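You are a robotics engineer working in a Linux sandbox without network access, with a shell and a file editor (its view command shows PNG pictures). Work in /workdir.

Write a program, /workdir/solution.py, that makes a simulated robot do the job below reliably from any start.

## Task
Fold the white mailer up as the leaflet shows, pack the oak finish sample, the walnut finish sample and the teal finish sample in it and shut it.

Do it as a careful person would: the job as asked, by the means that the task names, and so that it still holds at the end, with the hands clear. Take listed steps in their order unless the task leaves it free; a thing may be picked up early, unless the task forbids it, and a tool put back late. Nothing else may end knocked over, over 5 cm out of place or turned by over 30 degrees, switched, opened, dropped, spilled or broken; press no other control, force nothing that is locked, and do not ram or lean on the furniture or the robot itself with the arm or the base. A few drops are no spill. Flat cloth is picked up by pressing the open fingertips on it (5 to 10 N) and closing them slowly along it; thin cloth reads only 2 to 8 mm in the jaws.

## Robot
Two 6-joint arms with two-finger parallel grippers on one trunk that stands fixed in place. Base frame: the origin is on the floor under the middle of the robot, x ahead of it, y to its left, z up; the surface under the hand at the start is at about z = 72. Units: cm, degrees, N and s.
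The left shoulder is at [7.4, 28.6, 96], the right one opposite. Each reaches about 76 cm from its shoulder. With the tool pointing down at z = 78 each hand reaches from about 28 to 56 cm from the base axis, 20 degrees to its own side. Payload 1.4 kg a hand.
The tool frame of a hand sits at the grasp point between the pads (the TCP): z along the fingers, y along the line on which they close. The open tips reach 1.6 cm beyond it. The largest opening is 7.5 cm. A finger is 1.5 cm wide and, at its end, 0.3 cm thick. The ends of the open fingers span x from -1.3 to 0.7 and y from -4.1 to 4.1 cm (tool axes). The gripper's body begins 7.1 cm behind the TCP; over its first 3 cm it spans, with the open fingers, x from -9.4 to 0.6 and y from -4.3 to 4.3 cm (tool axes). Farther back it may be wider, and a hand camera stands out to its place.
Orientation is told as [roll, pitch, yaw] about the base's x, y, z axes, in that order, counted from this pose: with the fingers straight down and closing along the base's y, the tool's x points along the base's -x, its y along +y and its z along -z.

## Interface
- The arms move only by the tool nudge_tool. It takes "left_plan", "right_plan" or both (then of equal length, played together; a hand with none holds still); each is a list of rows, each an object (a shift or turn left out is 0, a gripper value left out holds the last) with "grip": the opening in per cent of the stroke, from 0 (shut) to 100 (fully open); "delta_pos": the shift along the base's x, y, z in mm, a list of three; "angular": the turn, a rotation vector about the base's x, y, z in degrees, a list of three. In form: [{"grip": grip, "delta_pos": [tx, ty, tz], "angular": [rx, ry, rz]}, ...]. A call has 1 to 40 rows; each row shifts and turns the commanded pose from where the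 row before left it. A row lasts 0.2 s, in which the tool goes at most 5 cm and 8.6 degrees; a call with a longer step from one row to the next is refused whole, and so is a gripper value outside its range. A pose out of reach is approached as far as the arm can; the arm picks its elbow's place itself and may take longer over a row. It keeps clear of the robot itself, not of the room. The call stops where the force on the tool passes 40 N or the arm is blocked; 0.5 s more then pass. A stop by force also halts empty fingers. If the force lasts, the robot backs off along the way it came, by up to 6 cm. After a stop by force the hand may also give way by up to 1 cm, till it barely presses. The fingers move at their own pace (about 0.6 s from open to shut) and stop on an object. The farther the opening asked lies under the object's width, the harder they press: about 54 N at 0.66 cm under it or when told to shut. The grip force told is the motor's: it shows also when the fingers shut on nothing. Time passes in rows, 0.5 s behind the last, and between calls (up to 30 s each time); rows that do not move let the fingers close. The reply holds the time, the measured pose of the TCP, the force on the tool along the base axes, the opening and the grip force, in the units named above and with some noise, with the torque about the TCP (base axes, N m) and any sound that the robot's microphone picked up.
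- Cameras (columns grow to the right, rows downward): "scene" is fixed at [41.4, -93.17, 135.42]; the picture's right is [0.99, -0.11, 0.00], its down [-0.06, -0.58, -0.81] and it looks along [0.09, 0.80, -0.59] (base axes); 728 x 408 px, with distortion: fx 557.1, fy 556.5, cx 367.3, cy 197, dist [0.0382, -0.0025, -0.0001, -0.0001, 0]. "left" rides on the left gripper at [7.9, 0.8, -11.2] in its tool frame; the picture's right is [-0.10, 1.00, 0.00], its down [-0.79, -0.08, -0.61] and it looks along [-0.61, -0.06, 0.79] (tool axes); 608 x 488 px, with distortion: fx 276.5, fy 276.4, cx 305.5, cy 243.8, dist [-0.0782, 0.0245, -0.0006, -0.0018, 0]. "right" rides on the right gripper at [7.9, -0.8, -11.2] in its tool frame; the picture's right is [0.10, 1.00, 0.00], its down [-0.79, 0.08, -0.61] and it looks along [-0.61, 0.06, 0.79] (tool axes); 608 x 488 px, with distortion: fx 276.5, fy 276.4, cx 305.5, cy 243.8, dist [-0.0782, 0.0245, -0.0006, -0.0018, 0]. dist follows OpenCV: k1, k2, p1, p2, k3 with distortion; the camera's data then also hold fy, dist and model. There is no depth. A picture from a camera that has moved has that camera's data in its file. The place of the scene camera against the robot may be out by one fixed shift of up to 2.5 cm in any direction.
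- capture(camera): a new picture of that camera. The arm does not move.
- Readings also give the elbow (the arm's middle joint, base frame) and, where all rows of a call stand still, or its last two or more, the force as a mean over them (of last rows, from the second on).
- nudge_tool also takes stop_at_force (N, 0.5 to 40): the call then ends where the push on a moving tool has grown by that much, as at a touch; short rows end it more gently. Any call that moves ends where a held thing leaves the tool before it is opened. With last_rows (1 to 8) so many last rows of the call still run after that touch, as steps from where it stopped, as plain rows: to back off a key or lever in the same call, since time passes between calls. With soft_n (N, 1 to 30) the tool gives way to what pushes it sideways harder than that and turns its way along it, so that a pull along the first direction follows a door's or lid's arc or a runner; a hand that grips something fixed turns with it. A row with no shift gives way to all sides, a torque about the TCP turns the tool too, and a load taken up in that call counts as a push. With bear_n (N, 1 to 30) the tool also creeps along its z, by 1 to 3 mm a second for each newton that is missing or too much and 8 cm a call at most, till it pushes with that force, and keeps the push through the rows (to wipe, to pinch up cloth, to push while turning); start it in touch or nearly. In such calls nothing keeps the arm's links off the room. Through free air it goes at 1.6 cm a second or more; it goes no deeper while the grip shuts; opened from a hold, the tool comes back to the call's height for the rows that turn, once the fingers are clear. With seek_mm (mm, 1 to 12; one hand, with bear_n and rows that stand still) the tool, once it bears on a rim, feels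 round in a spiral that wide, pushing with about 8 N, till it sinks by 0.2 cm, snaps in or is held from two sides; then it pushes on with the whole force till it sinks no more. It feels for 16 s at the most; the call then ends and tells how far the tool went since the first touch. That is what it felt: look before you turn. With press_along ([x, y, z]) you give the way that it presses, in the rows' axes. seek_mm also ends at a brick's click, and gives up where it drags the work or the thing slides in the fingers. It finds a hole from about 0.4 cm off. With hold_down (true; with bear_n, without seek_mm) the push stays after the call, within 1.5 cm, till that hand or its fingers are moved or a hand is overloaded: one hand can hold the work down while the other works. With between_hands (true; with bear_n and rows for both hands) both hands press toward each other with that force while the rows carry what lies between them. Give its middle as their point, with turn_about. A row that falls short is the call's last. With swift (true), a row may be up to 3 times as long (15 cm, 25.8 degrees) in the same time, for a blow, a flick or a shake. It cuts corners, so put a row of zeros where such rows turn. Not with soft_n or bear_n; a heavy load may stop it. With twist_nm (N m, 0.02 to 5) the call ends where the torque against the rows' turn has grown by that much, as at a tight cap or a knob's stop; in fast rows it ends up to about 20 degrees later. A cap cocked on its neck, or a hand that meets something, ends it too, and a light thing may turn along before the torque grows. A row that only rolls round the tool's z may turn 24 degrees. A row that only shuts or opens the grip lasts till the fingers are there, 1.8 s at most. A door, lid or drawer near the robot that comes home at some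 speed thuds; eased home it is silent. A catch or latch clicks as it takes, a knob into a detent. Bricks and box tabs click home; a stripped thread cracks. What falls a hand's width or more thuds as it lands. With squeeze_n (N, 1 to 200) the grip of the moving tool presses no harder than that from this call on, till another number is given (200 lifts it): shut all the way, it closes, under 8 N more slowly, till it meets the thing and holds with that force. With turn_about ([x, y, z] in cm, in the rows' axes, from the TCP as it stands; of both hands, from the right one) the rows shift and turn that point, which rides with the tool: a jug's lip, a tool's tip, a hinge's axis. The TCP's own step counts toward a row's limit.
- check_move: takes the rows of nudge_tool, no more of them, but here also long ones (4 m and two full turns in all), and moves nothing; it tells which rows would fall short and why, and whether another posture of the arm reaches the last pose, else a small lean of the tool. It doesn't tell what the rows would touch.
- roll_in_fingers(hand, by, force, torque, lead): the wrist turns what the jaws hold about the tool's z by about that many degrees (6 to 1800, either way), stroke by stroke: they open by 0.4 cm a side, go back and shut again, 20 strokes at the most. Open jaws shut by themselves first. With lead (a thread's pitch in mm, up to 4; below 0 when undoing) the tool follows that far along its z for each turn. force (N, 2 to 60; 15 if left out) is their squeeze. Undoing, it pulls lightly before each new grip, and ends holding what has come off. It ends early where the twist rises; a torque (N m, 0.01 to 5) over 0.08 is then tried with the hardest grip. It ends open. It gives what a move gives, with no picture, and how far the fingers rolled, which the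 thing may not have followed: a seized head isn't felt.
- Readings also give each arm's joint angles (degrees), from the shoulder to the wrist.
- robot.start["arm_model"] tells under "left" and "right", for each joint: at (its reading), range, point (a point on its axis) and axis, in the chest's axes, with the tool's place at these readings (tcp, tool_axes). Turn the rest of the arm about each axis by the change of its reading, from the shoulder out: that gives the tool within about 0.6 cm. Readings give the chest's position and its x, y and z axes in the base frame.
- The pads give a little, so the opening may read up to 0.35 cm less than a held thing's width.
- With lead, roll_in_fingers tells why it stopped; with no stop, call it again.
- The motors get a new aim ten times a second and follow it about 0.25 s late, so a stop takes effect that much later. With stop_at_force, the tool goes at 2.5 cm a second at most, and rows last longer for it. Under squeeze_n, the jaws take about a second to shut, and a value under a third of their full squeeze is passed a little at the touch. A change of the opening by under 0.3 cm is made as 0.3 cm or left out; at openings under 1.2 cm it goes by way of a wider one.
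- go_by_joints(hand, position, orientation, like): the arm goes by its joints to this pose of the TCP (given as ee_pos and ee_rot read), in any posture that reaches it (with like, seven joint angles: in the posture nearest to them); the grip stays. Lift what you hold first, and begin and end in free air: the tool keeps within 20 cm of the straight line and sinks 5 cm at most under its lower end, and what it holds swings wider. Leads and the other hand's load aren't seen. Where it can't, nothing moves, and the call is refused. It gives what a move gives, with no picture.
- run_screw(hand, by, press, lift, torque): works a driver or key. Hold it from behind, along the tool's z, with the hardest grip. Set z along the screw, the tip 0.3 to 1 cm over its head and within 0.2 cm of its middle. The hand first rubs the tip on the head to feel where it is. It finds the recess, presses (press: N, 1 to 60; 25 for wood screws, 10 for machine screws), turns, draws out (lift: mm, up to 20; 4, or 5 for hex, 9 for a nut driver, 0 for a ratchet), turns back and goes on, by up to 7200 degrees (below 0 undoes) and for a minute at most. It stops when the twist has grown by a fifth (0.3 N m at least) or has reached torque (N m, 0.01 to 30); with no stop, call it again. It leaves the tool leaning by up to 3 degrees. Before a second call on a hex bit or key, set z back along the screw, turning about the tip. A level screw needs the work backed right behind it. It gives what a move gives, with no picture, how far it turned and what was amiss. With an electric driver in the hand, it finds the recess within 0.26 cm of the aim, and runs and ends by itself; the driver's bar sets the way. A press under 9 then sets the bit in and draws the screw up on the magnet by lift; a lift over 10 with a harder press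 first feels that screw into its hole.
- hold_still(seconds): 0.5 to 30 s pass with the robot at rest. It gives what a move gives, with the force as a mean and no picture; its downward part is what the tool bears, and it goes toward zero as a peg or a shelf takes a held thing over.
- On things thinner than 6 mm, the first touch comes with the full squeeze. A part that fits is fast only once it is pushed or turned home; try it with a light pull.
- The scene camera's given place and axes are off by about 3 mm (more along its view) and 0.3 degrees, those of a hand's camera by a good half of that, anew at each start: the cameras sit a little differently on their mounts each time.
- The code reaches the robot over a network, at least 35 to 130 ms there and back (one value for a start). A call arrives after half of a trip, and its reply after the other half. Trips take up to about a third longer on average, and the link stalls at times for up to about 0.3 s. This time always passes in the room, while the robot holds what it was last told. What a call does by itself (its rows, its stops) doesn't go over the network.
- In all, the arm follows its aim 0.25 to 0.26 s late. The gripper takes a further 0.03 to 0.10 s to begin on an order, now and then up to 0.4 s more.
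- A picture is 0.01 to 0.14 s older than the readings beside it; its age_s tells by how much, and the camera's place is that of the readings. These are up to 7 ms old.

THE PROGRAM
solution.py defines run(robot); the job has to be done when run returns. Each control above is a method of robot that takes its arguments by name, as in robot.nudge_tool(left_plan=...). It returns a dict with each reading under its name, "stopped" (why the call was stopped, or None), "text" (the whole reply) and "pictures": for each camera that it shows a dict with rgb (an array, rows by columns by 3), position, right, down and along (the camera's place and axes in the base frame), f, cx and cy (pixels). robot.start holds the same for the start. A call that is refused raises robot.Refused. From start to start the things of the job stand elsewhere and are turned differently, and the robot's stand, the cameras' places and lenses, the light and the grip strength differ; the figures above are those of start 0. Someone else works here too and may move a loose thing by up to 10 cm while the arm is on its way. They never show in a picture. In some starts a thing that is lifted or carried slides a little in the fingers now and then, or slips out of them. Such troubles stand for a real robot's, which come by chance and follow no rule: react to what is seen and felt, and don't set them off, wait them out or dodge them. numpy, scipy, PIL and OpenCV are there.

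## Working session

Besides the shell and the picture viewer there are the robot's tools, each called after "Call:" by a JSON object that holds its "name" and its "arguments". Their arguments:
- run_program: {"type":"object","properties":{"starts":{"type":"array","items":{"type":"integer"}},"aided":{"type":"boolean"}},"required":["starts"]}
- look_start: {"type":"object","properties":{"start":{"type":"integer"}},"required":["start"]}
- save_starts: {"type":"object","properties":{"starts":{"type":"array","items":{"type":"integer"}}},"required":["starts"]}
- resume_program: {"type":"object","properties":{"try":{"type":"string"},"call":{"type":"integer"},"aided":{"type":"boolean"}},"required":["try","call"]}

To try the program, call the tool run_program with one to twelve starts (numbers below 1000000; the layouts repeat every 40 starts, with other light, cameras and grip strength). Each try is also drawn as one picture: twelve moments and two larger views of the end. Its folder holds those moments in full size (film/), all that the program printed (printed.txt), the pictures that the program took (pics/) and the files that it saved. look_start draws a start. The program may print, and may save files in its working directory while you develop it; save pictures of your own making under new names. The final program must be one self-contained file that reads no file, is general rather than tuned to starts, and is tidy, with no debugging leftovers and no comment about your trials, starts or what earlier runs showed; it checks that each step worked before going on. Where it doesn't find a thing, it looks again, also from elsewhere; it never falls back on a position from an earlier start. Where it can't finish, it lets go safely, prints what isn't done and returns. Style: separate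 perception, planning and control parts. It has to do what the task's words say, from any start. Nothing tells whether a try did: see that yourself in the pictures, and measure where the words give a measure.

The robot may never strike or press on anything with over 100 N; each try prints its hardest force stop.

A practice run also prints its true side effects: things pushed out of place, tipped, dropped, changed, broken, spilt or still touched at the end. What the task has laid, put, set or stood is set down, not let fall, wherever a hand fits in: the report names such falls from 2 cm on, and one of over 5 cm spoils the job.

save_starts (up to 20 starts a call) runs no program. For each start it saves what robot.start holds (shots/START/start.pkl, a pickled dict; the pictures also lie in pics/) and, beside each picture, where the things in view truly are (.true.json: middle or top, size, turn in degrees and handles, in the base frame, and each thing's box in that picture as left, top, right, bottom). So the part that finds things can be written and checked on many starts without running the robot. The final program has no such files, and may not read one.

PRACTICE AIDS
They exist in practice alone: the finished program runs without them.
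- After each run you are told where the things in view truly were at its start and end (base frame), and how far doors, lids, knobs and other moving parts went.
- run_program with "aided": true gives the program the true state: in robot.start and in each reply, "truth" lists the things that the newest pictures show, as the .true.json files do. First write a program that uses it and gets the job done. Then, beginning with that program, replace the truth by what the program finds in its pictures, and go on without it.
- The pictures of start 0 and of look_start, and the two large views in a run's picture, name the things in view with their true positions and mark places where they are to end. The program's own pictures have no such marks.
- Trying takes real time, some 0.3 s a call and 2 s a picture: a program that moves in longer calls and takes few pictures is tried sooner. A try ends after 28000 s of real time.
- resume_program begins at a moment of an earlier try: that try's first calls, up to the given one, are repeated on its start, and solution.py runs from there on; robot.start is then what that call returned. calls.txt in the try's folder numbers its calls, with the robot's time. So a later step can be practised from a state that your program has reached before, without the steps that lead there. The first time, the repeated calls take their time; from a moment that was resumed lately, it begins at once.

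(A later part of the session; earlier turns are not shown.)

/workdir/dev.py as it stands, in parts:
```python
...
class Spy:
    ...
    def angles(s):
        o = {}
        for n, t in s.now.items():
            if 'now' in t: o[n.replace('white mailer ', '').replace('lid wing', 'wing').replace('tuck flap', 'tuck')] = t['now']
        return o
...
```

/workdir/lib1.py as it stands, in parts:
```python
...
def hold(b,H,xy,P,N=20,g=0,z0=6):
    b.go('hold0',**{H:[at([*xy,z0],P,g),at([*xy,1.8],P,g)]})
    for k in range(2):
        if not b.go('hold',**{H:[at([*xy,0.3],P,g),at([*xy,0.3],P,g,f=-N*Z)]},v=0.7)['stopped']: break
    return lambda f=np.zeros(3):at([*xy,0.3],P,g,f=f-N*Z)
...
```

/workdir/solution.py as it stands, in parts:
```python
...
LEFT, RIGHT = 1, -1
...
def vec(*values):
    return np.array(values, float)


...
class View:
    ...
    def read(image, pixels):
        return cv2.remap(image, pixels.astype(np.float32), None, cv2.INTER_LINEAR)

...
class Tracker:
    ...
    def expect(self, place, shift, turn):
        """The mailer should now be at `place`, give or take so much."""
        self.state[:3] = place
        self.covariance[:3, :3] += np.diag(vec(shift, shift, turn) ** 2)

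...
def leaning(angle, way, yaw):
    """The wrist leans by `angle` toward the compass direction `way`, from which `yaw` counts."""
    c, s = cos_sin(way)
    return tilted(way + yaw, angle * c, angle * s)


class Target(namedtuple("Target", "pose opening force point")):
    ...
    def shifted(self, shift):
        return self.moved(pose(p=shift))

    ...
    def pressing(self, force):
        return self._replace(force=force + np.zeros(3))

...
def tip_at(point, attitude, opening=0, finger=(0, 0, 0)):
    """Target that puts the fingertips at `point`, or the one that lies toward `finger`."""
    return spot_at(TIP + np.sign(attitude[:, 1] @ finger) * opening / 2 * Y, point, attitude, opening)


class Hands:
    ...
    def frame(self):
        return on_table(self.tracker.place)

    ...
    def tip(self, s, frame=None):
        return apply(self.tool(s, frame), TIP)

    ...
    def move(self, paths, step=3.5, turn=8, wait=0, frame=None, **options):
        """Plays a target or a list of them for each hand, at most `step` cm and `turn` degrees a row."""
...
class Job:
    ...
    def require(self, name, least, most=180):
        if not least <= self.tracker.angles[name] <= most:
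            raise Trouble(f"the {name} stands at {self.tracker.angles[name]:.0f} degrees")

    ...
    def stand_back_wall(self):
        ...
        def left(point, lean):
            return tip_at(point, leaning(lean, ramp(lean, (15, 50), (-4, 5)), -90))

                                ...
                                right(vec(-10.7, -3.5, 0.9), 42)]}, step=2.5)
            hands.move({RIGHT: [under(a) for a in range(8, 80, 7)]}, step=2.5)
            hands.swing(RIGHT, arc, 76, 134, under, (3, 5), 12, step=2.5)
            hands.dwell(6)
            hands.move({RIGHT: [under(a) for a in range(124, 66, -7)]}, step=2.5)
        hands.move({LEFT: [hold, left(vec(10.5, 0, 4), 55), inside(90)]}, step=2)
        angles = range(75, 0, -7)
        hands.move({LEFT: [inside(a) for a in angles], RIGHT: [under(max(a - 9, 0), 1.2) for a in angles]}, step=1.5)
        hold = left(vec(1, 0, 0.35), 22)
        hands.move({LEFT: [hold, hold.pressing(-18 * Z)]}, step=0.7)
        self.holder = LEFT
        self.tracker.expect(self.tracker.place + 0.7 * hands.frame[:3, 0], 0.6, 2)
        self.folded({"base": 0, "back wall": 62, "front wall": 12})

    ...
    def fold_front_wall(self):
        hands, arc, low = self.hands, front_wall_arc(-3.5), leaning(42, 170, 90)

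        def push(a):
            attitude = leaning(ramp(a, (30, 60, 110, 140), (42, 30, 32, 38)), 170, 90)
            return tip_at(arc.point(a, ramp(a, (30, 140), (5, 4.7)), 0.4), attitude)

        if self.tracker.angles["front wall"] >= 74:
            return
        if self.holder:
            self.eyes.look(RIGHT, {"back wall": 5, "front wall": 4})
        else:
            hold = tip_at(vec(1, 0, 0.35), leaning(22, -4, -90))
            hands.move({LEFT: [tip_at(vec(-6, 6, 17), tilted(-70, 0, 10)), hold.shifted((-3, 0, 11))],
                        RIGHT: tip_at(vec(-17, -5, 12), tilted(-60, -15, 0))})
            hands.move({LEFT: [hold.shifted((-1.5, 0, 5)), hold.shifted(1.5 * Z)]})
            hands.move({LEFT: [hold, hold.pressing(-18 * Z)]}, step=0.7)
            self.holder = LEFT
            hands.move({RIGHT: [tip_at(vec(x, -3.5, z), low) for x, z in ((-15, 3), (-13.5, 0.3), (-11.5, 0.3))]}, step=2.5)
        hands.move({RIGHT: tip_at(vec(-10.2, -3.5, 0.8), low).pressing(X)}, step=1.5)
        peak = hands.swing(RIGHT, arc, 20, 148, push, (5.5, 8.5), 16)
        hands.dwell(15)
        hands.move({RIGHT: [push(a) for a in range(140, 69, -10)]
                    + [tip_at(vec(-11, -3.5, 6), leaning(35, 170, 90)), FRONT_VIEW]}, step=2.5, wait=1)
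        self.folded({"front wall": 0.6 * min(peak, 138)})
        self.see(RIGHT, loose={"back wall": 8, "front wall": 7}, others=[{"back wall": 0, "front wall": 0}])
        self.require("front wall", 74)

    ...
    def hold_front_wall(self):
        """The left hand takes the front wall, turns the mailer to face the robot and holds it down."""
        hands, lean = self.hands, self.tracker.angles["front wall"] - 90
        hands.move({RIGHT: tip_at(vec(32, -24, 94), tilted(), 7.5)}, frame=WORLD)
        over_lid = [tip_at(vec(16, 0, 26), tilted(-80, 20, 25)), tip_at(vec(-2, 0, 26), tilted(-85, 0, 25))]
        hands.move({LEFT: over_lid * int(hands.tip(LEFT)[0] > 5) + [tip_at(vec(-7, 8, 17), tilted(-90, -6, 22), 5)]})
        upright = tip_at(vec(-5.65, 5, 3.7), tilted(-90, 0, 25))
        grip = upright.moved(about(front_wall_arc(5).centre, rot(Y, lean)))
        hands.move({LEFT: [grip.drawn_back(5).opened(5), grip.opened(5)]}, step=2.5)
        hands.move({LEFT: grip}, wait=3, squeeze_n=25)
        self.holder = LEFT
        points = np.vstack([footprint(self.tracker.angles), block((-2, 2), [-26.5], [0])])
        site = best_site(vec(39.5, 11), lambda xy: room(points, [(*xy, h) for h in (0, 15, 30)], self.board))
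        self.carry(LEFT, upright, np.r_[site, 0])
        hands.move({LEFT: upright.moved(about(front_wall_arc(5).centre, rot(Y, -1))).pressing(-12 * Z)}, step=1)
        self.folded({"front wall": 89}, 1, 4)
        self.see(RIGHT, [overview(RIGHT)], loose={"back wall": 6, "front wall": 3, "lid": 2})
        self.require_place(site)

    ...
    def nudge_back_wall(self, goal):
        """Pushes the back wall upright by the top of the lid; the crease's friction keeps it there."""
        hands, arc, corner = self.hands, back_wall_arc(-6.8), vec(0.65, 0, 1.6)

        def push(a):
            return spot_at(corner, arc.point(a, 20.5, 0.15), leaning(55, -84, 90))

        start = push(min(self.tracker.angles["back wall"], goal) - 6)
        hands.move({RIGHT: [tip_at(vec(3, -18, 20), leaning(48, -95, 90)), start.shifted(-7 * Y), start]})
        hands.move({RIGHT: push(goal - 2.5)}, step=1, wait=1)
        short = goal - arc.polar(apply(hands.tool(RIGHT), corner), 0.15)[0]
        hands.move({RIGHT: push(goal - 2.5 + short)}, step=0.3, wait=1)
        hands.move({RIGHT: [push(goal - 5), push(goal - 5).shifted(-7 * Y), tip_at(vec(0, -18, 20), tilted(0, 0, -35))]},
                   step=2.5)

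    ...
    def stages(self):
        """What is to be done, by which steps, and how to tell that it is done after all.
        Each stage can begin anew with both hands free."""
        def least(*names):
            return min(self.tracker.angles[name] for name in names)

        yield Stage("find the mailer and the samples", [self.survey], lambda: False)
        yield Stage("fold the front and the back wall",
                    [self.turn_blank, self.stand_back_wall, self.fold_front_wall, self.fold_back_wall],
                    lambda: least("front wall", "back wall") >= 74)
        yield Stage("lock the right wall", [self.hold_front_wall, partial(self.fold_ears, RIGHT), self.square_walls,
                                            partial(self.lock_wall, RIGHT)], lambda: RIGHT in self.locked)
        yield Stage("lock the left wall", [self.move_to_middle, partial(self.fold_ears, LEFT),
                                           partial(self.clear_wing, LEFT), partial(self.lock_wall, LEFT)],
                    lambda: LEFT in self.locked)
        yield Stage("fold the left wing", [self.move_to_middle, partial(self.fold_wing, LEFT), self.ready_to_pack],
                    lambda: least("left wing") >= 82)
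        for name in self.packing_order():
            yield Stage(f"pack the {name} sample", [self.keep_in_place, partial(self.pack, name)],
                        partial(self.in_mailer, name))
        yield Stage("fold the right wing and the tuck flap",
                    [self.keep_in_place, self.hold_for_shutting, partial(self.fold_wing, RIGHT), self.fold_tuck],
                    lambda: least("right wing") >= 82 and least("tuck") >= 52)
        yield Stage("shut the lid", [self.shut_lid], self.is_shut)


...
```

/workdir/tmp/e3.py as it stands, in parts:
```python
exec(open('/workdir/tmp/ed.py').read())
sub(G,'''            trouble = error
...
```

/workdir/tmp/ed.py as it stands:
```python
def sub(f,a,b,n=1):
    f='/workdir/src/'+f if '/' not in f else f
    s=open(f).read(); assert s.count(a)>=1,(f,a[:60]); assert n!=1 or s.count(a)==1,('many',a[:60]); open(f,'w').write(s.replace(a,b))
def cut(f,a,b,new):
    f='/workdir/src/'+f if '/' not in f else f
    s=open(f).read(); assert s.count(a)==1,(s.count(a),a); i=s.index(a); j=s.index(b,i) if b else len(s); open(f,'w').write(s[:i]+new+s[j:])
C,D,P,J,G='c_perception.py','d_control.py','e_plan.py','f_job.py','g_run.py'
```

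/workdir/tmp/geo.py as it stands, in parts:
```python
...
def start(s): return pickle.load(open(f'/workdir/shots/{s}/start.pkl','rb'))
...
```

```bash
cd /workdir && cat src/a_geometry.py src/d_control.py src/g_run.py
```

```text
"""Fold the white mailer, pack the three finish samples in it and shut it.

Parts: geometry, models (mailer, arm), perception, control, plan.
Units: cm, degrees, N. The mailer's frame lies on the table under the middle of its
base, with x toward the lid, y to the left and z up.
"""
from collections import Counter, namedtuple
from contextlib import suppress
from functools import partial

import cv2
import numpy as np
from scipy.spatial.transform import Rotation

X, Y, Z = np.eye(3)
WORLD = np.eye(4)
TABLE = 72.0
LEFT, RIGHT = 1, -1
NAME = {LEFT: "left", RIGHT: "right"}


class Trouble(Exception):
    """A step did not work out."""


# ---------------------------------------------------------------- geometry

def vec(*values):
    return np.array(values, float)


def unit(v):
    return np.asarray(v, float) / np.linalg.norm(v)


def cos_sin(angle):
    return np.cos(np.radians(angle)), np.sin(np.radians(angle))


def rot(axis, angle):
    """Rotation matrix about a unit axis."""
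    c, s = cos_sin(angle)
    x, y, z = axis
    k = np.array([[0, -z, y], [z, 0, -x], [-y, x, 0]])
    return np.eye(3) + s * k + (1 - c) * k @ k


def turned(vector):
    """Rotation matrix of a rotation vector."""
    angle = np.linalg.norm(vector)
    return rot(vector / angle, angle) if angle > 1e-9 else np.eye(3)


def turn_vector(R):
    return Rotation.from_matrix(R).as_rotvec(degrees=True)


def pose(R=np.eye(3), p=(0, 0, 0)):
    T = np.eye(4)
    T[:3, :3], T[:3, 3] = R, p
    return T


def about(point, R):
    return pose(R, point - R @ point)


def inverse(T):
    return pose(T[:3, :3].T, -T[:3, :3].T @ T[:3, 3])


def apply(T, points):
    return np.asarray(points, float) @ T[:3, :3].T + T[:3, 3]


def small_move(v):
    """Pose of three shifts and a rotation vector."""
    return pose(turned(v[3:6]), v[:3])


def on_table(place):
    """Pose of (x, y, heading) on the table."""
    return pose(rot(Z, place[2]), (place[0], place[1], TABLE))


def wrap(angle, period=360):
    return (angle + period / 2) % period - period / 2


# ---------------------------------------------------------------- control

DOWN = np.diag([-1.0, 1, -1])


def tilted(yaw=0, to_x=0, to_y=0):
    """Fingers down and turned by `yaw`; the wrist then leans toward +x and +y."""
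    return turned(vec(-to_y, to_x, 0)) @ rot(Z, yaw) @ DOWN


def leaning(angle, way, yaw):
    """The wrist leans by `angle` toward the compass direction `way`, from which `yaw` counts."""
    c, s = cos_sin(way)
    return tilted(way + yaw, angle * c, angle * s)


class Target(namedtuple("Target", "pose opening force point")):
    """Where a tool should truly be, how far open, and with what force it presses on `point`."""

    def moved(self, T):
        return Target(T @ self.pose, self.opening, T[:3, :3] @ self.force, apply(T, self.point))

    def shifted(self, shift):
        return self.moved(pose(p=shift))

    def drawn_back(self, distance):
        return self.shifted(-distance * self.pose[:3, 2])

    def pressing(self, force):
        return self._replace(force=force + np.zeros(3))

    def opened(self, opening):
        return self._replace(opening=opening)


def spot_at(spot, point, attitude, opening=0):
    """Target that puts a spot of the tool at `point`."""
    return Target(pose(attitude, point - attitude @ spot), opening, np.zeros(3), np.array(point, float))


def tip_at(point, attitude, opening=0, finger=(0, 0, 0)):
    """Target that puts the fingertips at `point`, or the one that lies toward `finger`."""
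    return spot_at(TIP + np.sign(attitude[:, 1] @ finger) * opening / 2 * Y, point, attitude, opening)


class Hands:
    """Moves the tools to true poses, given in the mailer's frame unless another is named."""

    def __init__(self, robot, tracker):
        self.robot, self.tracker, self.reply = robot, tracker, robot.start
        self.command = {s: self.read_pose(s) for s in NAME}
        self.grip = {s: self.opening(s) for s in NAME}
        self.target = {s: self.stance(s, WORLD) for s in NAME}
        self.clicks = 0

    @property
    def frame(self):
        return on_table(self.tracker.place)

    def read_pose(self, s):
        turn = Rotation.from_euler("xyz", self.reply[f"{NAME[s]}_ee_rot"], degrees=True)
        return pose(turn.as_matrix() @ DOWN, self.reply[f"{NAME[s]}_ee_pos"])

    def read_joints(self, s):
        return np.array(self.reply[f"{NAME[s]}_joint angles"], float)[Arm.JOINTS]

    def opening(self, s):
        return self.reply[f"{NAME[s]}_opening"]

    def flex(self, s):
        """How far the load bends each joint behind its motor."""
        arm, joints = self.tracker.arms[s], self.read_joints(s)
        return -arm.FLEX * arm.STIFFNESS * np.radians(arm.solve(self.command[s], joints) - joints)

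    def tool(self, s, frame=None):
        """Where the tool truly is."""
        arm, joints = self.tracker.arms[s], self.read_joints(s)
        true = arm.true_tool(joints + arm.sag(joints) + self.flex(s), self.tracker.error(s))
        return inverse(self.frame if frame is None else frame) @ true

    def tip(self, s, frame=None):
        return apply(self.tool(s, frame), TIP)

    def stance(self, s, frame=None):
        """A target at which the tool stays where it is, without a load."""
        tool = self.tool(s, frame)
        return Target(tool, self.grip[s], np.zeros(3), tool[:3, 3])

    def aimed(self, s):
        """The tool's last target."""
        return self.target[s].moved(inverse(self.frame))

    def move(self, paths, step=3.5, turn=8, wait=0, frame=None, **options):
        """Plays a target or a list of them for each hand, at most `step` cm and `turn` degrees a row."""
        frame = self.frame if frame is None else frame
        paths = {s: [target.moved(frame) for target in (path if isinstance(path, list) else [path])]
                 for s, path in paths.items()}
        self.target.update({s: path[-1] for s, path in paths.items()})
        for _ in range(3):
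            if self.play(self.rows(paths, step, turn, wait), options, max(map(len, paths.values())) == 1):
                return
            paths = {s: [target] for s, target in self.target.items()}
        raise Trouble("a move was cut short again and again")

    def rows(self, paths, step, turn, wait):
        rows, joints = {s: [] for s in paths}, {s: self.read_joints(s) for s in paths}
        for i in range(max(map(len, paths.values()))):
            legs = {}
            for s, path in paths.items():
                goal, opening, force, point = path[min(i, len(path) - 1)]
                command, joints[s] = self.tracker.arms[s].aim(goal, force, point, joints[s], self.tracker.error(s))
                legs[s] = (command[:3, 3] - self.command[s][:3, 3],
                           turn_vector(command[:3, :3] @ self.command[s][:3, :3].T), self.grip[s], opening)
                self.command[s], self.grip[s] = command, opening
            count = int(np.ceil(max(max(np.linalg.norm(shift) / step, np.linalg.norm(spin) / turn, 1)
                                    for shift, spin, _, _ in legs.values())))
            for s, (shift, spin, before, after) in legs.items():
                notches = max(1, min(count, int(abs(after - before) / 0.4)))
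                grips = before + (after - before) * np.ceil(np.arange(1, count + 1) * notches / count) / notches
                rows[s] += [{"delta_pos": (shift * 10 / count).tolist(), "angular": (spin / count).tolist(),
                             "grip": float(np.clip(grip / 0.075, 0, 100))} for grip in grips]
        return {s: plan + [{"delta_pos": [0, 0, 0]}] * wait for s, plan in rows.items()}

    def play(self, rows, options, straight):
        """Returns False if the move may be taken up again: something has left the jaws,
        or a `straight` move has stuck."""
        for first in range(0, max(map(len, rows.values())), 40):
            plans = {f"{NAME[s]}_plan": plan[first:first + 40] for s, plan in rows.items()}
            self.reply = self.robot.nudge_tool(**plans, **options)
            text, stopped = self.reply["text"], self.reply["stopped"]
            self.clicks += text.count("click")
            if stopped or "short by" in text:
                for s in NAME if stopped else rows:
                    self.command[s] = self.read_pose(s)
                if "left the tool" in text or straight and "was blocked" in text:
                    return False
                raise Trouble(stopped or "a pose was out of reach")
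        return True

    def settle(self, s):
        """At rest in free air a tool reads its command, but for friction; a stop leaves the command uncertain."""
        read, command = self.read_pose(s), self.command[s]
        shift, turn = (read - command)[:3, 3], turn_vector(read[:3, :3] @ command[:3, :3].T)
        self.command[s] = pose(turned(turn - 0.7 * np.clip(turn, -0.7, 0.7)) @ command[:3, :3],
                               command[:3, 3] + shift - 0.7 * np.clip(shift, -0.3, 0.3))

    def dwell(self, seconds):
        self.reply = self.robot.hold_still(seconds=seconds)

    def unwind(self, s, target, frame=None):
        """Goes to a target by the joints' own way, which never crosses the end of a range."""
        arm, error = self.tracker.arms[s], self.tracker.error(s)
        goal = target.moved(self.frame if frame is None else frame)
        end = arm.aim(goal.pose, goal.force, goal.point, arm.zero, error)[1]
        tools = [arm.true_tool(joints, error) for joints in np.linspace(self.read_joints(s), end, 6)[1:-1]]
        self.move({s: [Target(T, goal.opening, goal.force, T[:3, 3]) for T in tools] + [goal]}, frame=WORLD, wait=1)

    def press(self, s, target, force):
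        """Comes down gently on a spot and bears on it."""
        self.move({s: [target.shifted(6 * Z), target.shifted(1.5 * Z)]})
        self.move({s: [target, target.pressing(-force * Z)]}, step=0.7)

    def swing(self, s, arc, start, end, target_at, forces, stride, behind=0.4, step=1.5):
        """Pushes a flap round its crease, with a force between `forces` that follows how far
        the fingertip has got. Returns the angle reached."""
        angle, force, outward = start, forces[0], 0
        for _ in range(16):
            goal = min(angle + stride, end)
            target = target_at(goal).shifted(outward * arc.along(goal))
            self.move({s: target.pressing(target.force + force * arc.normal((angle + goal) / 2))}, step=step)
            reached, radius = arc.polar(self.tip(s), behind)
            stalled = force >= forces[1] and reached < angle + 2
            force = np.clip(force + 1.2 * np.radians(goal - reached) * radius, 0, forces[1])
            outward = np.clip(outward + 0.6 * (arc.polar(apply(target_at(reached).pose, TIP))[1] - radius), -1.5, 1.5)
            angle = reached
            if angle >= end - 3 or stalled:
                break
        return angle


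class Eyes:
    """Takes pictures with the hand cameras and keeps the tracker up to date."""

    def __init__(self, robot, tracker, hands):
        self.robot, self.tracker, self.hands = robot, tracker, hands

    def picture(self, s):
        """A view without the hands in it, the arm's joints and the camera's pose."""
        view = View(self.robot.capture(camera=NAME[s])["pictures"][NAME[s]])
        joints = self.tracker.joints_of(s, view, self.hands.read_joints(s)) + self.hands.flex(s)
        camera = self.tracker.camera(s, joints, self.tracker.error(s))
        for hand in NAME:
            tool = self.hands.tool(hand, camera)
            for shape in hand_shapes(self.hands.opening(hand)):
                view.hide(apply(tool, shape))
        return view, joints, camera

    def look(self, s, loose=None, others=(), shift=12, turn=30):
        """Finds the mailer near where it is thought to be, else within `shift` and `turn`.
        `loose` gives the spreads of the creases to be measured; one with a wide spread may stand
        anywhere. `others` are sets of angles that it may have in place of those expected."""
        tracker, loose = self.tracker, loose or {}
        view, joints, camera = self.picture(s)

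        def better(best, place, angles, margin):
            fit = tracker.fit(s, view, joints, place, angles, loose)
            return fit if fit and (not best or merit(fit.support) > merit(best.support) + 5 + margin * abs(best.score)) else best

        best, guesses = None, [{**tracker.angles, **other} for other in ({}, *others)]
        for angles in guesses:
            best = better(best, tracker.place, angles, 0)
        covariance = tracker.covariance.copy()
        if not best or best.share() < 0.72:
            tracker.expect(tracker.place, shift, turn)
            for angles in guesses:
                for place in tracker.search(view, camera, angles, shift, turn)[:3]:
                    best = better(best, place, angles, 0.15)
        for name in [name for name in loose if loose[name] >= 8 and best]:
            angle = tracker.scan(view, best.base, best.angles, name, range(-45 * name.endswith("ear"), 97, 3))
            if abs(angle - best.angles[name]) > 4:
                best = better(best, best.state[:3], {**best.angles, name: angle}, 0.12)
        tracker.covariance = covariance
        if not best or best.share() < 0.6 or best.score < 25:
            return None
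        tracker.accept(best)
        return best

    def samples(self, s, plane, span):
        """The samples whose tops lie in a plane of the robot's frame."""
        view, _, camera = self.picture(s)
        return find_samples(view, inverse(camera) @ plane, span)

    def covered(self, s):
        """Whether the mailer's top is closed up to the front wall."""
        view, _, camera = self.picture(s)
        top = block(np.linspace(-4.6, 2, 12), np.linspace(-7.6, 7.6, 20), [6.8])
        return evenly_light(view, apply(inverse(camera) @ self.hands.frame, top))

    def sample_at(self, s, top):
        """Which sample has its top face at this pose of the robot's frame, if any."""
        view, _, camera = self.picture(s)
        return sample_at(view, inverse(camera) @ top)




def attempt(job, stage):
    """Works at a stage till it is done; returns what stood in the way if it can't be."""
    for setbacks in range(ATTEMPTS):
        try:
            if setbacks:
                job.recover()
            if not (setbacks and stage.done()):
                for step in stage.steps:
                    step()
            return None
        except Trouble as error:
            trouble = error
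            print(f"Setback in trying to {stage.text}: {trouble}.")
    return trouble


def run(robot):
    job = Job(robot)
    stages = job.stages()
    for stage in stages:
        trouble = attempt(job, stage)
        if trouble:
            job.withdraw()
            print(f"Stopped, as {trouble}. Not done: {', '.join(left.text for left in (stage, *stages))}.")
            return
    print("The mailer is folded, packed and shut.")
```

```bash
cd /workdir && cat src/e_plan.py src/b_models.py
```

```text
# ---------------------------------------------------------------- planning

ramp = np.interp
ATTEMPTS = 5
AJAR = [{"lid": lid, "tuck": tuck} for lid, tuck in ((82, 95), (70, 100), (52, 57), (32, 60))]
TUCKED = 117       # angle at which the tuck flap passes behind the front wall
SQUARE = 88.3      # angle of the front and the back wall that leaves a side wall most room


class Arc(namedtuple("Arc", "centre out up")):
    """The circle on which a flap turns: it points along `out` when flat, along `up` at 90 degrees."""

    def along(self, angle):
        c, s = cos_sin(angle)
        return c * self.out + s * self.up

    def normal(self, angle):
        return self.along(angle + 90)

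    def point(self, angle, radius, behind=0):
        return self.centre + radius * self.along(angle) - behind * self.normal(angle)

    def polar(self, point, behind=0):
        out, up = (point - self.centre) @ self.out, (point - self.centre) @ self.up
        radius = np.hypot(out, up)
        return wrap(np.degrees(np.arctan2(up, out) + behind / radius) - 100) + 100, radius


LID = Arc(vec(5.65, 0, 6.65), Z, -X)


def front_wall_arc(y):
    return Arc(vec(-5.65, y, 0.15), -X, Z)


def back_wall_arc(y):
    return Arc(vec(5.65, y, 0.15), X, Z)


def outline(angles):
    """Points along the edges of all panels."""
    poses = panel_poses(angles)
    return np.vstack([apply(poses[name], panel.rim[::6, :3]) for name, panel in PANELS.items()])


def footprint(angles):
    """Points of the mailer's outline that are low enough to meet the sample board."""
    points = outline(angles)
    return points[points[:, 2] < 3.5]


def room(points, places, samples):
    """Least distance between points of the mailer, at any of these places, and the sample board."""
    points = np.vstack([apply(on_table(place), points) for place in places])
    gaps = [np.linalg.norm(np.maximum(abs(apply(inverse(on_table(sample)), points))[:, :2] - SAMPLE[:2] / 2, 0),
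                           axis=1).min() for sample in samples]
    return min(gaps) - 2.4


def best_site(wish, room_at):
    """The spot nearest to `wish` that leaves room enough, else the one that leaves most."""
    spots = [vec(x, y) for x in np.arange(-3, 3.1, 1.5) for y in np.arange(0, 26, 1.0)]
    spots.sort(key=lambda spot: np.hypot(1.5 * spot[0], spot[1]))
    rooms = []
    for spot in spots:
        rooms.append(room_at(wish + spot))
        if rooms[-1] > 1:
            return wish + spot
    return wish + spots[np.argmax(rooms - 0.05 * np.linalg.norm(spots, axis=1))]


def plan_stroke(place, goal, samples):
    """Where one two-handed stroke should take the flat blank on its way to `goal`."""
    points = footprint({name: 0 for name in PANELS})
    rest = wrap(goal[2] - place[2] + 60) - 60
    heading = place[2] + rest / np.ceil(abs(rest) / 66 + 1e-6)

    def room_on_the_way(xy):
        return room(points, np.linspace(place, (*xy, heading), 8)[1:], samples)

    if abs(place[0] - goal[0]) < 6.5 and abs(place[1] - goal[1] - 4) < 13:
        site = best_site(goal[:2], room_on_the_way)
        if room_on_the_way(site) > 1 and site[1] < max(place[1], goal[1]) + 12:
            return np.r_[site, heading]
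    site = best_site(goal[:2], lambda xy: room(points, np.linspace((*xy, place[2]), (*xy, heading), 6), samples))
    return np.r_[site, place[2]]


Grip = namedtuple("Grip", "site draw")
SAMPLE_GRIP = tip_at(vec(0, 0, 0.65), tilted(0, -35, 0), 7.4)
SAMPLE_VIEW = tip_at(vec(-2.5, 0, 10), tilted(0, -25, 0), 7.5)


def sample_grips(arm, error, sample, height):
    """The ways in which an arm can take a sample by its long sides, the best first: the frame
    of the grip, and the shift by which the sample has first to be drawn nearer."""
    heading = wrap(sample[2] - 45, 180) + 45
    across = rot(Z, heading) @ Y
    way = across * np.sign(across[:2] @ (arm.points[0, :2] - sample[:2]))
    grips = []
    for distance in (0, 4, 7, 10, 13):
        for yaw in (heading, heading - 180):
            site = pose(p=distance * way + height * Z) @ on_table((*sample[:2], yaw))
            goal = site @ SAMPLE_GRIP.pose
            joints = arm.reach(pose(p=-(0.3 + 0.15 * distance) * way) @ goal, arm.zero, error)
            if joints is not None and abs(joints[5] - error[5]) < arm.limits[5, 1] - 4:
                grips.append(Grip(site, distance * way))
    return grips


def way_out(site, others):
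    """How far a sample has to go sideways to leave room for a finger between it and its neighbours."""
    for other in others:
        along, across, _ = apply(inverse(site), np.r_[other[:2], 0])
        if abs(along) < 6 and abs(across) < SAMPLE[1] + 1.9:
            return -np.sign(across) * (SAMPLE[1] + 2.8 - abs(across))
    return 0


def hand_room(grip, points):
    """Least distance between the hand, with its camera, and these points."""
    local = apply(inverse(grip.site @ SAMPLE_GRIP.pose), points)
    return min(np.linalg.norm(local - np.clip(local, low, high), axis=1).min() for low, high in (
        ((-6.5, -5, -6.3), (0.7, 5, 1.6)), ((-9.6, -5, -28), (0.7, 5, -6.3)), ((0, -3, -14), (10, 3, -9.5))))


def best_grip(grips, points):
    if not grips:
        raise Trouble("a sample lies out of reach")
    return max(grips, key=lambda grip: min(hand_room(grip, points), 2))


def doubts(angles, locked):
    """After a mishap: the creases to measure anew, and other ways in which the mailer may be folded."""
    if len(locked) == 2:
        return {"lid": 8, "tuck": 7}, AJAR + [{"lid": 0}, {"lid": 90, "tuck": 90}]
    if min(angles["front wall"], angles["back wall"]) < 45:
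        shapes = ((0, 0, 0), (12, 0, 0), (0, 63, 10), (0, 63, 83), (0, 80, 83))
        return ({"base": 5, "back wall": 8, "front wall": 7, "lid": 3},
                [dict(zip(("base", "back wall", "front wall"), shape)) for shape in shapes])
    side = NAME[LEFT if locked else RIGHT]
    flap = [f"{side} {part}" for part in ("outer wall", "wall top", "inner wall")]
    loose = {"back wall": 8, "front wall": 7, "lid": 3, **dict.fromkeys([*flap, f"{side} front ear", f"{side} back ear"], 7)}
    return loose, [dict(zip(flap, curl)) for curl in ((0, 0, 0), (45, 0, 0), (45, 15, 25), (50, 45, 62), (90, 80, 99))]


def level_hand(s, swing, lean=65):
    """Lying nearly level, from the side and by `swing` from the front."""
    return rot(Z, s * swing) @ tilted(0, 0, s * lean)


def palm(s, opening, height=7.4):
    """Astride a side wall and leaning to the front, so that the gripper's body bears on its top."""
    return spot_at(vec(0.6, 0, -7.1), vec(-3.8, s * 9.35, height), tilted(0, -47, 0), opening)


def finger_on(point, side, lean, opening):
    """The left jaws close along x and lean to the front; `point` is the lowest corner of the finger on that side."""
    attitude = rot(Y, -lean) @ tilted(-90, 0, 20)
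    return spot_at(TIP + vec(0.65, np.sign(side * attitude[0, 1]) * opening / 2, 0), point, attitude, opening)


def astride(lid, fold):
    """The jaws across the fold between the lid and the tuck flap, with a fingertip on the flap."""
    flap = Arc(LID.point(lid, 11), LID.along(lid), LID.normal(lid))
    return finger_on(flap.point(fold, 4.3, 0.15), -1, max(10, lid - 25), ramp(fold, (80, 110), (6, 4.5)))


def on_lid(lid, force, lean=0, opening=7):
    return finger_on(LID.point(lid, 7.4, 0.15), 1, lean, opening).pressing(force * LID.normal(lid))


BESIDE = tip_at(vec(-2, -17, 9.5), tilted(30, -27, -12))
FRONT_VIEW = tip_at(vec(-15, -2, 17), tilted(-20, -10, 0), 7.5)
PACKING_VIEW = tip_at(vec(-5, 17, 17), tilted(-28, -3, 16))


def overview(s):
    return tip_at(vec(-7, s * 12, 19), tilted(-s * 15, -3, s * 10), 7.5)


def lookout(s, heading):
    """Where a hand waits; the far side of a mailer that is turned is hard to reach."""
    return FRONT_VIEW.shifted(-3 * Y) if s == RIGHT and heading > 40 else overview(s)


# ---------------------------------------------------------------- models of the mailer and the samples

CARD = 0.3


class Panel:
    """A convex piece of the blank. Its crease lies `reach` from the middle of the base,
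    square to `out`, the way in which the panel points while the blank is flat."""

    def __init__(self, parent, out, reach, outline):
        self.parent, self.out, self.reach = parent, np.asarray(out, float), reach
        self.outline = corners = np.array(outline, float)
        sides = np.roll(corners, -1, 0) - corners
        lengths = np.linalg.norm(sides, axis=1)
        normals = np.c_[sides[:, 1], -sides[:, 0], np.zeros(len(sides))] / lengths[:, None]
        normals *= np.sign(((corners - corners.mean(0)) * normals[:, :2]).sum(1))[:, None]
        self.normals = np.vstack([Z, -Z, normals])
        self.offsets = np.r_[CARD, 0, (normals[:, :2] * corners).sum(1)]
        self.white = np.arange(len(self.normals)) < 2
        self.rim = np.array([[*(corner + side * t / length), z, *(side / length), 0]
                             for corner, side, length in zip(corners, sides, lengths)
                             for t in np.arange(0.3 + (length - 0.6) % 0.7 / 2, length - 0.29, 0.7)
                             for z in (0, CARD)])
        self.axis = np.cross(self.out, Z)

    def mark_crease(self, out, reach):
        """Creases are white like the faces; cut edges are brown."""
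        self.white |= (self.normals @ out > 0.999) & (abs(self.offsets - reach) < 0.01)


def make_panels():
    def rect(x0, x1, y0, y1):
        return [(x0, y0), (x1, y0), (x1, y1), (x0, y1)]

    tuck = [(23.12, 8.35), (26.9, 8.35), (28.15, 7.8), (28.75, 7.0), (28.97, 6.1)]
    ear = [(11.87, 9.49), (11.7, 12.3), (10.28, 14.8), (6.4, 14.8), (5.95, 14.5), (5.9, 9.49)]
    inner = [(-5.33, 17.0), (5.33, 17.0), (5.08, 23.36), (-5.08, 23.36)]
    wing = [(22.48, 8.75), (20.45, 14.37), (17.05, 14.37), (15.33, 13.27), (14.0, 12.1),
            (12.82, 10.55), (12.42, 8.75)]
    panels = {"base": Panel(None, -X, -5.65, rect(-5.65, 5.65, -9.83, 9.83)),
              "front wall": Panel("base", -X, 5.65, rect(-12.13, -5.65, -9.49, 9.49)),
              "back wall": Panel(None, X, 5.65, rect(5.65, 12.12, -9.49, 9.49)),
              "lid": Panel("back wall", X, 12.12, rect(12.12, 23.12, -8.75, 8.75)),
              "tuck": Panel("lid", X, 23.12, tuck + [(x, -y) for x, y in tuck[::-1]])}
    for s, side in NAME.items():
        for name, parent, reach, outline in (
                ("front ear", "front wall", 9.49, [(-x, y) for x, y in ear]),
                ("back ear", "back wall", 9.49, ear),
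                ("outer wall", "base", 9.83, rect(-5.79, 5.79, 9.83, 16.33)),
                ("wall top", f"{side} outer wall", 16.33, rect(-5.35, 5.35, 16.33, 17.0)),
                ("inner wall", f"{side} wall top", 17.0, inner),
                ("wing", "lid", 8.75, wing)):
            panels[f"{side} {name}"] = Panel(parent, s * Y, reach, [(x, s * y) for x, y in outline])
    for panel in panels.values():
        panel.mark_crease(-panel.out, -panel.reach)
        if panel.parent:
            panels[panel.parent].mark_crease(panel.out, panel.reach)
    return panels


PANELS = make_panels()


def panel_poses(angles):
    """Where each panel has gone from the flat blank (crease angles: 0 flat, 90 shut).
    The base and the back wall both turn about the crease between them, against the table."""
    poses = {}
    for name, panel in PANELS.items():
        crease = panel.out * panel.reach + CARD / 2 * Z
        poses[name] = poses.get(panel.parent, WORLD) @ about(crease, rot(panel.axis, angles[name]))
    return poses


SAMPLES = ("oak", "walnut", "teal")
SAMPLE = vec(8.0, 5.2, 1.6)
LABEL, LABEL_OFFSET = vec(5.0, 1.45), 1.17
BOARD = 1.4


# ---------------------------------------------------------------- model of an arm

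TIP = vec(0, 0, 1.6)


def block(xs, ys, zs):
    return np.array([(x, y, z) for x in xs for y in ys for z in zs], float)


def hand_shapes(opening):
    """Convex parts of a gripper, in the tool's frame."""
    fingers = [np.vstack([block((front, 0.65), (s * opening / 2, s * (opening / 2 + thick)), [z])
                          for z, front, thick in ((1.6, -0.6, 0.25), (-3.5, -5.2, 1.45), (-6.9, -6.5, 2.35))])
               for s in (1, -1)]
    return fingers + [block((-9.6, 0.6), (-4.6, 4.6), (-6.3, -10)), block((-7.4, -1.3), (-3, 3), (-10, -25))]


class Arm:
    """Kinematics of one arm, as its motors read it and as it truly stands.

    `error` holds what sets the two apart: six joint offsets, the shift and tilt of the
    arm's foot, and the shift and turn of the hand camera on its mount."""

    JOINTS = [0, 1, 3, 4, 5, 6]
    STIFFNESS = vec(80, 80, 80, 12, 10, 10)         # N m per radian, of the servos
    FLEX = vec(0, 0.03, 0.08, 0.5, 0.3, 0)          # degrees per N m, behind the motors
    MASSES = (1.3, 0.85, 0.46, 0.36, 0.55)          # kg, from the upper arm to the hand
    ERROR = np.r_[np.zeros(10), -0.7, np.zeros(7)]
    SPREAD = vec(0.8, 0.5, 0.5, 2.8, 2.5, 2.5, 1.2, 0.4, 0.3, 0.25, 0.3, 0.05,
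                 0.2, 0.2, 0.2, 0.15, 0.15, 0.15)

    def __init__(self, model, chest):
        self.zero = np.array(model["at"])[self.JOINTS]
        self.limits = np.array(model["range"])[self.JOINTS]
        self.points = np.array(model["point"])[self.JOINTS] + chest
        self.axes = [unit(model["axis"][j]) for j in self.JOINTS]
        axes = Rotation.from_matrix(np.array(model["tool_axes"]).T).as_matrix()
        self.tool = pose(axes, np.array(model["tcp"]) + chest)

    def chain(self, joints):
        """Pose of the tool, with a point on each joint's axis and these axes."""
        T, points, axes = np.eye(4), [], []
        for point, axis, angle in zip(self.points, self.axes, joints - self.zero):
            points.append(apply(T, point))
            axes.append(T[:3, :3] @ axis)
            T = T @ about(point, rot(axis, angle))
        return T @ self.tool, np.array(points), np.array(axes)

    def solve(self, goal, joints):
        for _ in range(30):
            T, points, axes = self.chain(joints)
            miss = np.r_[goal[:3, 3] - T[:3, 3], 0.35 * turn_vector(goal[:3, :3] @ T[:3, :3].T)]
            if np.linalg.norm(miss) < 0.005:
                break
            J = np.vstack([np.cross(axes, T[:3, 3] - points).T, 20 * axes.T])
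            step = np.degrees(np.linalg.solve(J.T @ J + 0.5 * np.eye(6), J.T @ miss))
            joints = np.clip(joints + step * min(1, 25 / abs(step).max()), *self.limits.T)
        return joints

    def torques(self, joints, force, point):
        _, points, axes = self.chain(joints)
        return np.cross(axes, point - points) @ force / 100

    def sag(self, joints):
        T, points, axes = self.chain(joints)
        centres = [*(points[1:-1] + points[2:]) / 2, apply(T, (-3, 0, -10))]
        return self.FLEX * sum(-0.0981 * mass * np.cross(axes, centre - points)[:, 2] * (np.arange(6) <= link)
                               for link, (mass, centre) in enumerate(zip(self.MASSES, centres), 1))

    def foot(self, error):
        middle = pose(p=self.points[0])
        return middle @ small_move(error[6:12]) @ inverse(middle)

    def true_tool(self, joints, error):
        return self.foot(error) @ self.chain(joints + error[:6])[0]

    def reach(self, goal, joints, error):
        """The true joint angles at a true pose of the tool; None if it is out of easy reach."""
        goal = inverse(self.foot(error)) @ goal
        true = self.solve(goal, joints + error[:6])
        easy = true[2] - error[2] > 32 and true[3] - error[3] < 82
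        return true if easy and abs(self.chain(true)[0] - goal).max() < 0.02 else None

    def aim(self, goal, force, point, joints, error):
        """The pose to command so that the tool truly stands at `goal` and presses with
        `force` at `point`; also the joint readings there. Where the arm would be stretched
        too far, the wrist leans toward the shoulder."""
        inward = unit(np.cross(Z, self.points[0] - point))
        for lean in range(0, 60, 3):
            true = self.reach(about(point, rot(inward, lean)) @ goal, joints, error)
            if true is not None:
                break
        else:
            raise Trouble("a pose is out of reach")
        torques = self.torques(true, force, point)
        joints = true - error[:6] - self.sag(true) + self.FLEX * torques
        return self.chain(joints + np.degrees(torques / self.STIFFNESS))[0], joints
```

```bash
cd /workdir && cp -r src src_bak_m && cp solution.py solution_095.py && cat > tmp/fix96.py <<'EOF'
exec(open('tmp/ed.py').read())
sub(J, """        hold = left(vec(1, 0, 0.35), 22)
        hands.move({LEFT: [hold, hold.pressing(-18 * Z)]}, step=0.7)
        self.holder = LEFT
        self.tracker.expect(self.tracker.place + 0.7 * hands.frame[:3, 0], 0.6, 2)""",
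"""        hold = left(vec(hands.tip(LEFT)[0], 0, 0.35), 22)
        hands.move({LEFT: [hold, hold.pressing(-18 * Z)]}, step=0.7)
        self.holder = LEFT
        self.tracker.expect(self.tracker.place + 1.1 * hands.frame[:3, 0], 0.7, 2)""")
sub(J, 'if self.tracker.angles["front wall"] >= 74:', 'if self.tracker.angles["front wall"] >= STANDING:')
sub(J, 'self.require("front wall", 74)', 'self.require("front wall", STANDING)')
sub(J, 'lambda: least("front wall", "back wall") >= 74)', 'lambda: least("front wall") >= STANDING and least("back wall") >= 74)')
sub(P, "SQUARE = 88.3 ", "STANDING = 71      # least angle at which the front wall can be taken hold of\nSQUARE = 88.3 ")
sub(P, '''def best_site(wish, room_at):
    """The spot nearest to `wish` that leaves room enough, else the one that leaves most."""
    spots = [vec(x, y) for x in np.arange(-3, 3.1, 1.5) for y in np.arange(0, 26, 1.0)]''',
'''def best_site(wish, room_at, farther=3):
    """The spot nearest to `wish` that leaves room enough, else the one that leaves most.
    It lies at most `farther` cm beyond `wish`."""
    spots = [vec(x, y) for x in np.arange(-3, farther + 0.1, 1.5) for y in np.arange(0, 26, 1.0)]''')
sub(J, "for h in (0, 15, 30)], self.board))", "for h in (0, 15, 30)], self.board), 0)")
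sub(J, """        hands.move({RIGHT: [tip_at(vec(3, -18, 20), leaning(48, -95, 90)), start.shifted(-7 * Y), start]})
""", """        for target in (tip_at(vec(3, -18, 20), leaning(48, -95, 90)), start.shifted(-7 * Y), start):
            hands.move({RIGHT: target})
""")
sub(G, 'print(f"Stopped, as {trouble}. Not done:', 'print(f"Given up: {trouble}. Not done:')
EOF
python tmp/fix96.py; grep -n "Counter" src/*.py; diff -r src src_bak_m | grep -c '^<'
ls -d */ | head -30
```

```text
src/a_geometry.py:7:from collections import Counter, namedtuple
14
pics/
runs/
shots/
src/
src_bak_g/
src_bak_h/
src_bak_i/
src_bak_j/
src_bak_k/
src_bak_l/
src_bak_m/
start0/
tmp/
```

```bash
cd /workdir && cat lg.sh offs.sh; d=$(ls -d tries runs 2>/dev/null | head -1); echo $d; ls -l --time-style=+%H:%M $d | awk '{print $6,$7}' | tail -70 | tr '\n' ';'
```

```text
#!/bin/bash
# lg.sh RUN_START [from step] [to step]
d=$(ls -d /workdir/runs/$(printf %03d ${1%%_*})_start${1##*_} ); awk -v a=${2:-0} -v b=${3:-99} '/^== /{s=$2} s>=a&&s<=b' $d/log.txt | cut -c1-${W:-230}
#!/bin/bash
cd /workdir
export OMP_NUM_THREADS=1 OPENBLAS_NUM_THREADS=1
printf '%s\n' "$@" | xargs -P2 -I{} sh -c 'python off.py {} > /tmp/o{}.txt 2>&1'
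for s in "$@"; do echo "--- $s"; grep -v "arms [12]\.[0-9]" /tmp/o$s.txt | cut -c1-170 | tail -12; grep -A6 "TROUBLE\|Traceback" /tmp/off$s/log.txt | cut -c1-160 | head -8; done
runs
02:50 079_start21;02:56 080_start21;03:14 081_start21;04:02 082_start21;04:08 083_start21;04:31 084_start11;04:42 084_start2;04:37 084_start33;04:35 084_start5;05:12 085_start5;06:34 086_start11;06:32 086_start5;06:53 087_start0;06:56 087_start11;07:01 087_start13;07:07 087_start17;06:50 087_start28;06:49 087_start33;06:58 087_start5;06:58 087_start7;10:36 088_start0;10:34 088_start11;10:38 088_start13;10:38 088_start17;10:33 088_start20;10:42 088_start28;10:30 088_start3;10:39 088_start33;10:31 088_start36;10:36 088_start5;10:31 088_start7;10:21 088_start9;14:07 089_start40;14:04 089_start41;14:06 089_start43;14:06 089_start45;14:07 089_start49;13:44 089_start51;14:02 089_start52;13:44 089_start53;13:44 089_start60;14:04 089_start65;14:07 089_start68;14:07 089_start76;15:05 090_start43;15:11 091_start43;15:15 092_start43;15:20 093_start43;15:51 094_start41;15:57 094_start42;15:32 094_start44;15:52 094_start46;15:55 094_start47;15:51 094_start48;15:53 094_start50;15:52 094_start51;15:52 094_start55;15:52 094_start56;15:54 094_start57;15:51 094_start60;18:14 095_start80;18:23 095_start81;18:15 095_start82;17:58 095_start83;18:12 095_start84;18:12 095_start85;18:12 095_start86;18:15 095_start87;18:11 095_start88;18:11 095_start89;
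```

```bash
cd /workdir && sed -i 's/from collections import Counter, namedtuple/from collections import namedtuple/' src/a_geometry.py && timeout 75 ./offs.sh 4 11; python build.py final && python -c "
import ast,sys
s=open('solution.py').read(); ast.parse(s); import solution; print(len(s.splitlines()),'lines; open( :', s.count('open('), 'truth:', s.count('truth'), 'Counter:', s.count('Counter'))"; diff solution.py solution_095.py | grep '^<'
```

```text
--- 4
!! fold_fron:1267 arms 0.7 f2 f1 r[35 55 87  5 69 62] [41. 12. 80.]
   nudge_bac:1443 lean6 
   nudge_bac:1444 lean3 
   nudge_bac:1447 lean3 
   fold_ear:1396 lean15 
The mailer is folded, packed and shut.
time 511
--- 11
   stroke:1151 lean3 
   stroke:1159 lean3 
   stroke:1151 lean6 
   stroke:1159 lean6 
!! fold_fron:1267 arms 0.7 f2 f1 r[35 55 87  5 69 62] [41. 12. 80.]
   nudge_bac:1443 lean6 
   nudge_bac:1444 lean3 
   nudge_bac:1447 lean6 
   fold_ear:1396 lean15 
The mailer is folded, packed and shut.
time 523
1873 lines; open( : 0 truth: 0 Counter: 0
< from collections import namedtuple
< STANDING = 71      # least angle at which the front wall can be taken hold of
< def best_site(wish, room_at, farther=3):
<     """The spot nearest to `wish` that leaves room enough, else the one that leaves most.
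<     It lies at most `farther` cm beyond `wish`."""
<     spots = [vec(x, y) for x in np.arange(-3, farther + 0.1, 1.5) for y in np.arange(0, 26, 1.0)]
<         hold = left(vec(hands.tip(LEFT)[0], 0, 0.35), 22)
<         self.tracker.expect(self.tracker.place + 1.1 * hands.frame[:3, 0], 0.7, 2)
<         if self.tracker.angles["front wall"] >= STANDING:
<         self.require("front wall", STANDING)
<         site = best_site(vec(39.5, 11), lambda xy: room(points, [(*xy, h) for h in (0, 15, 30)], self.board), 0)
<         for target in (tip_at(vec(3, -18, 20), leaning(48, -95, 90)), start.shifted(-7 * Y), start):
<             hands.move({RIGHT: target})
<                     lambda: least("front wall") >= STANDING and least("back wall") >= 74)
<             print(f"Given up: {trouble}. Not done: {', '.join(left.text for left in (stage, *stages))}.")
```

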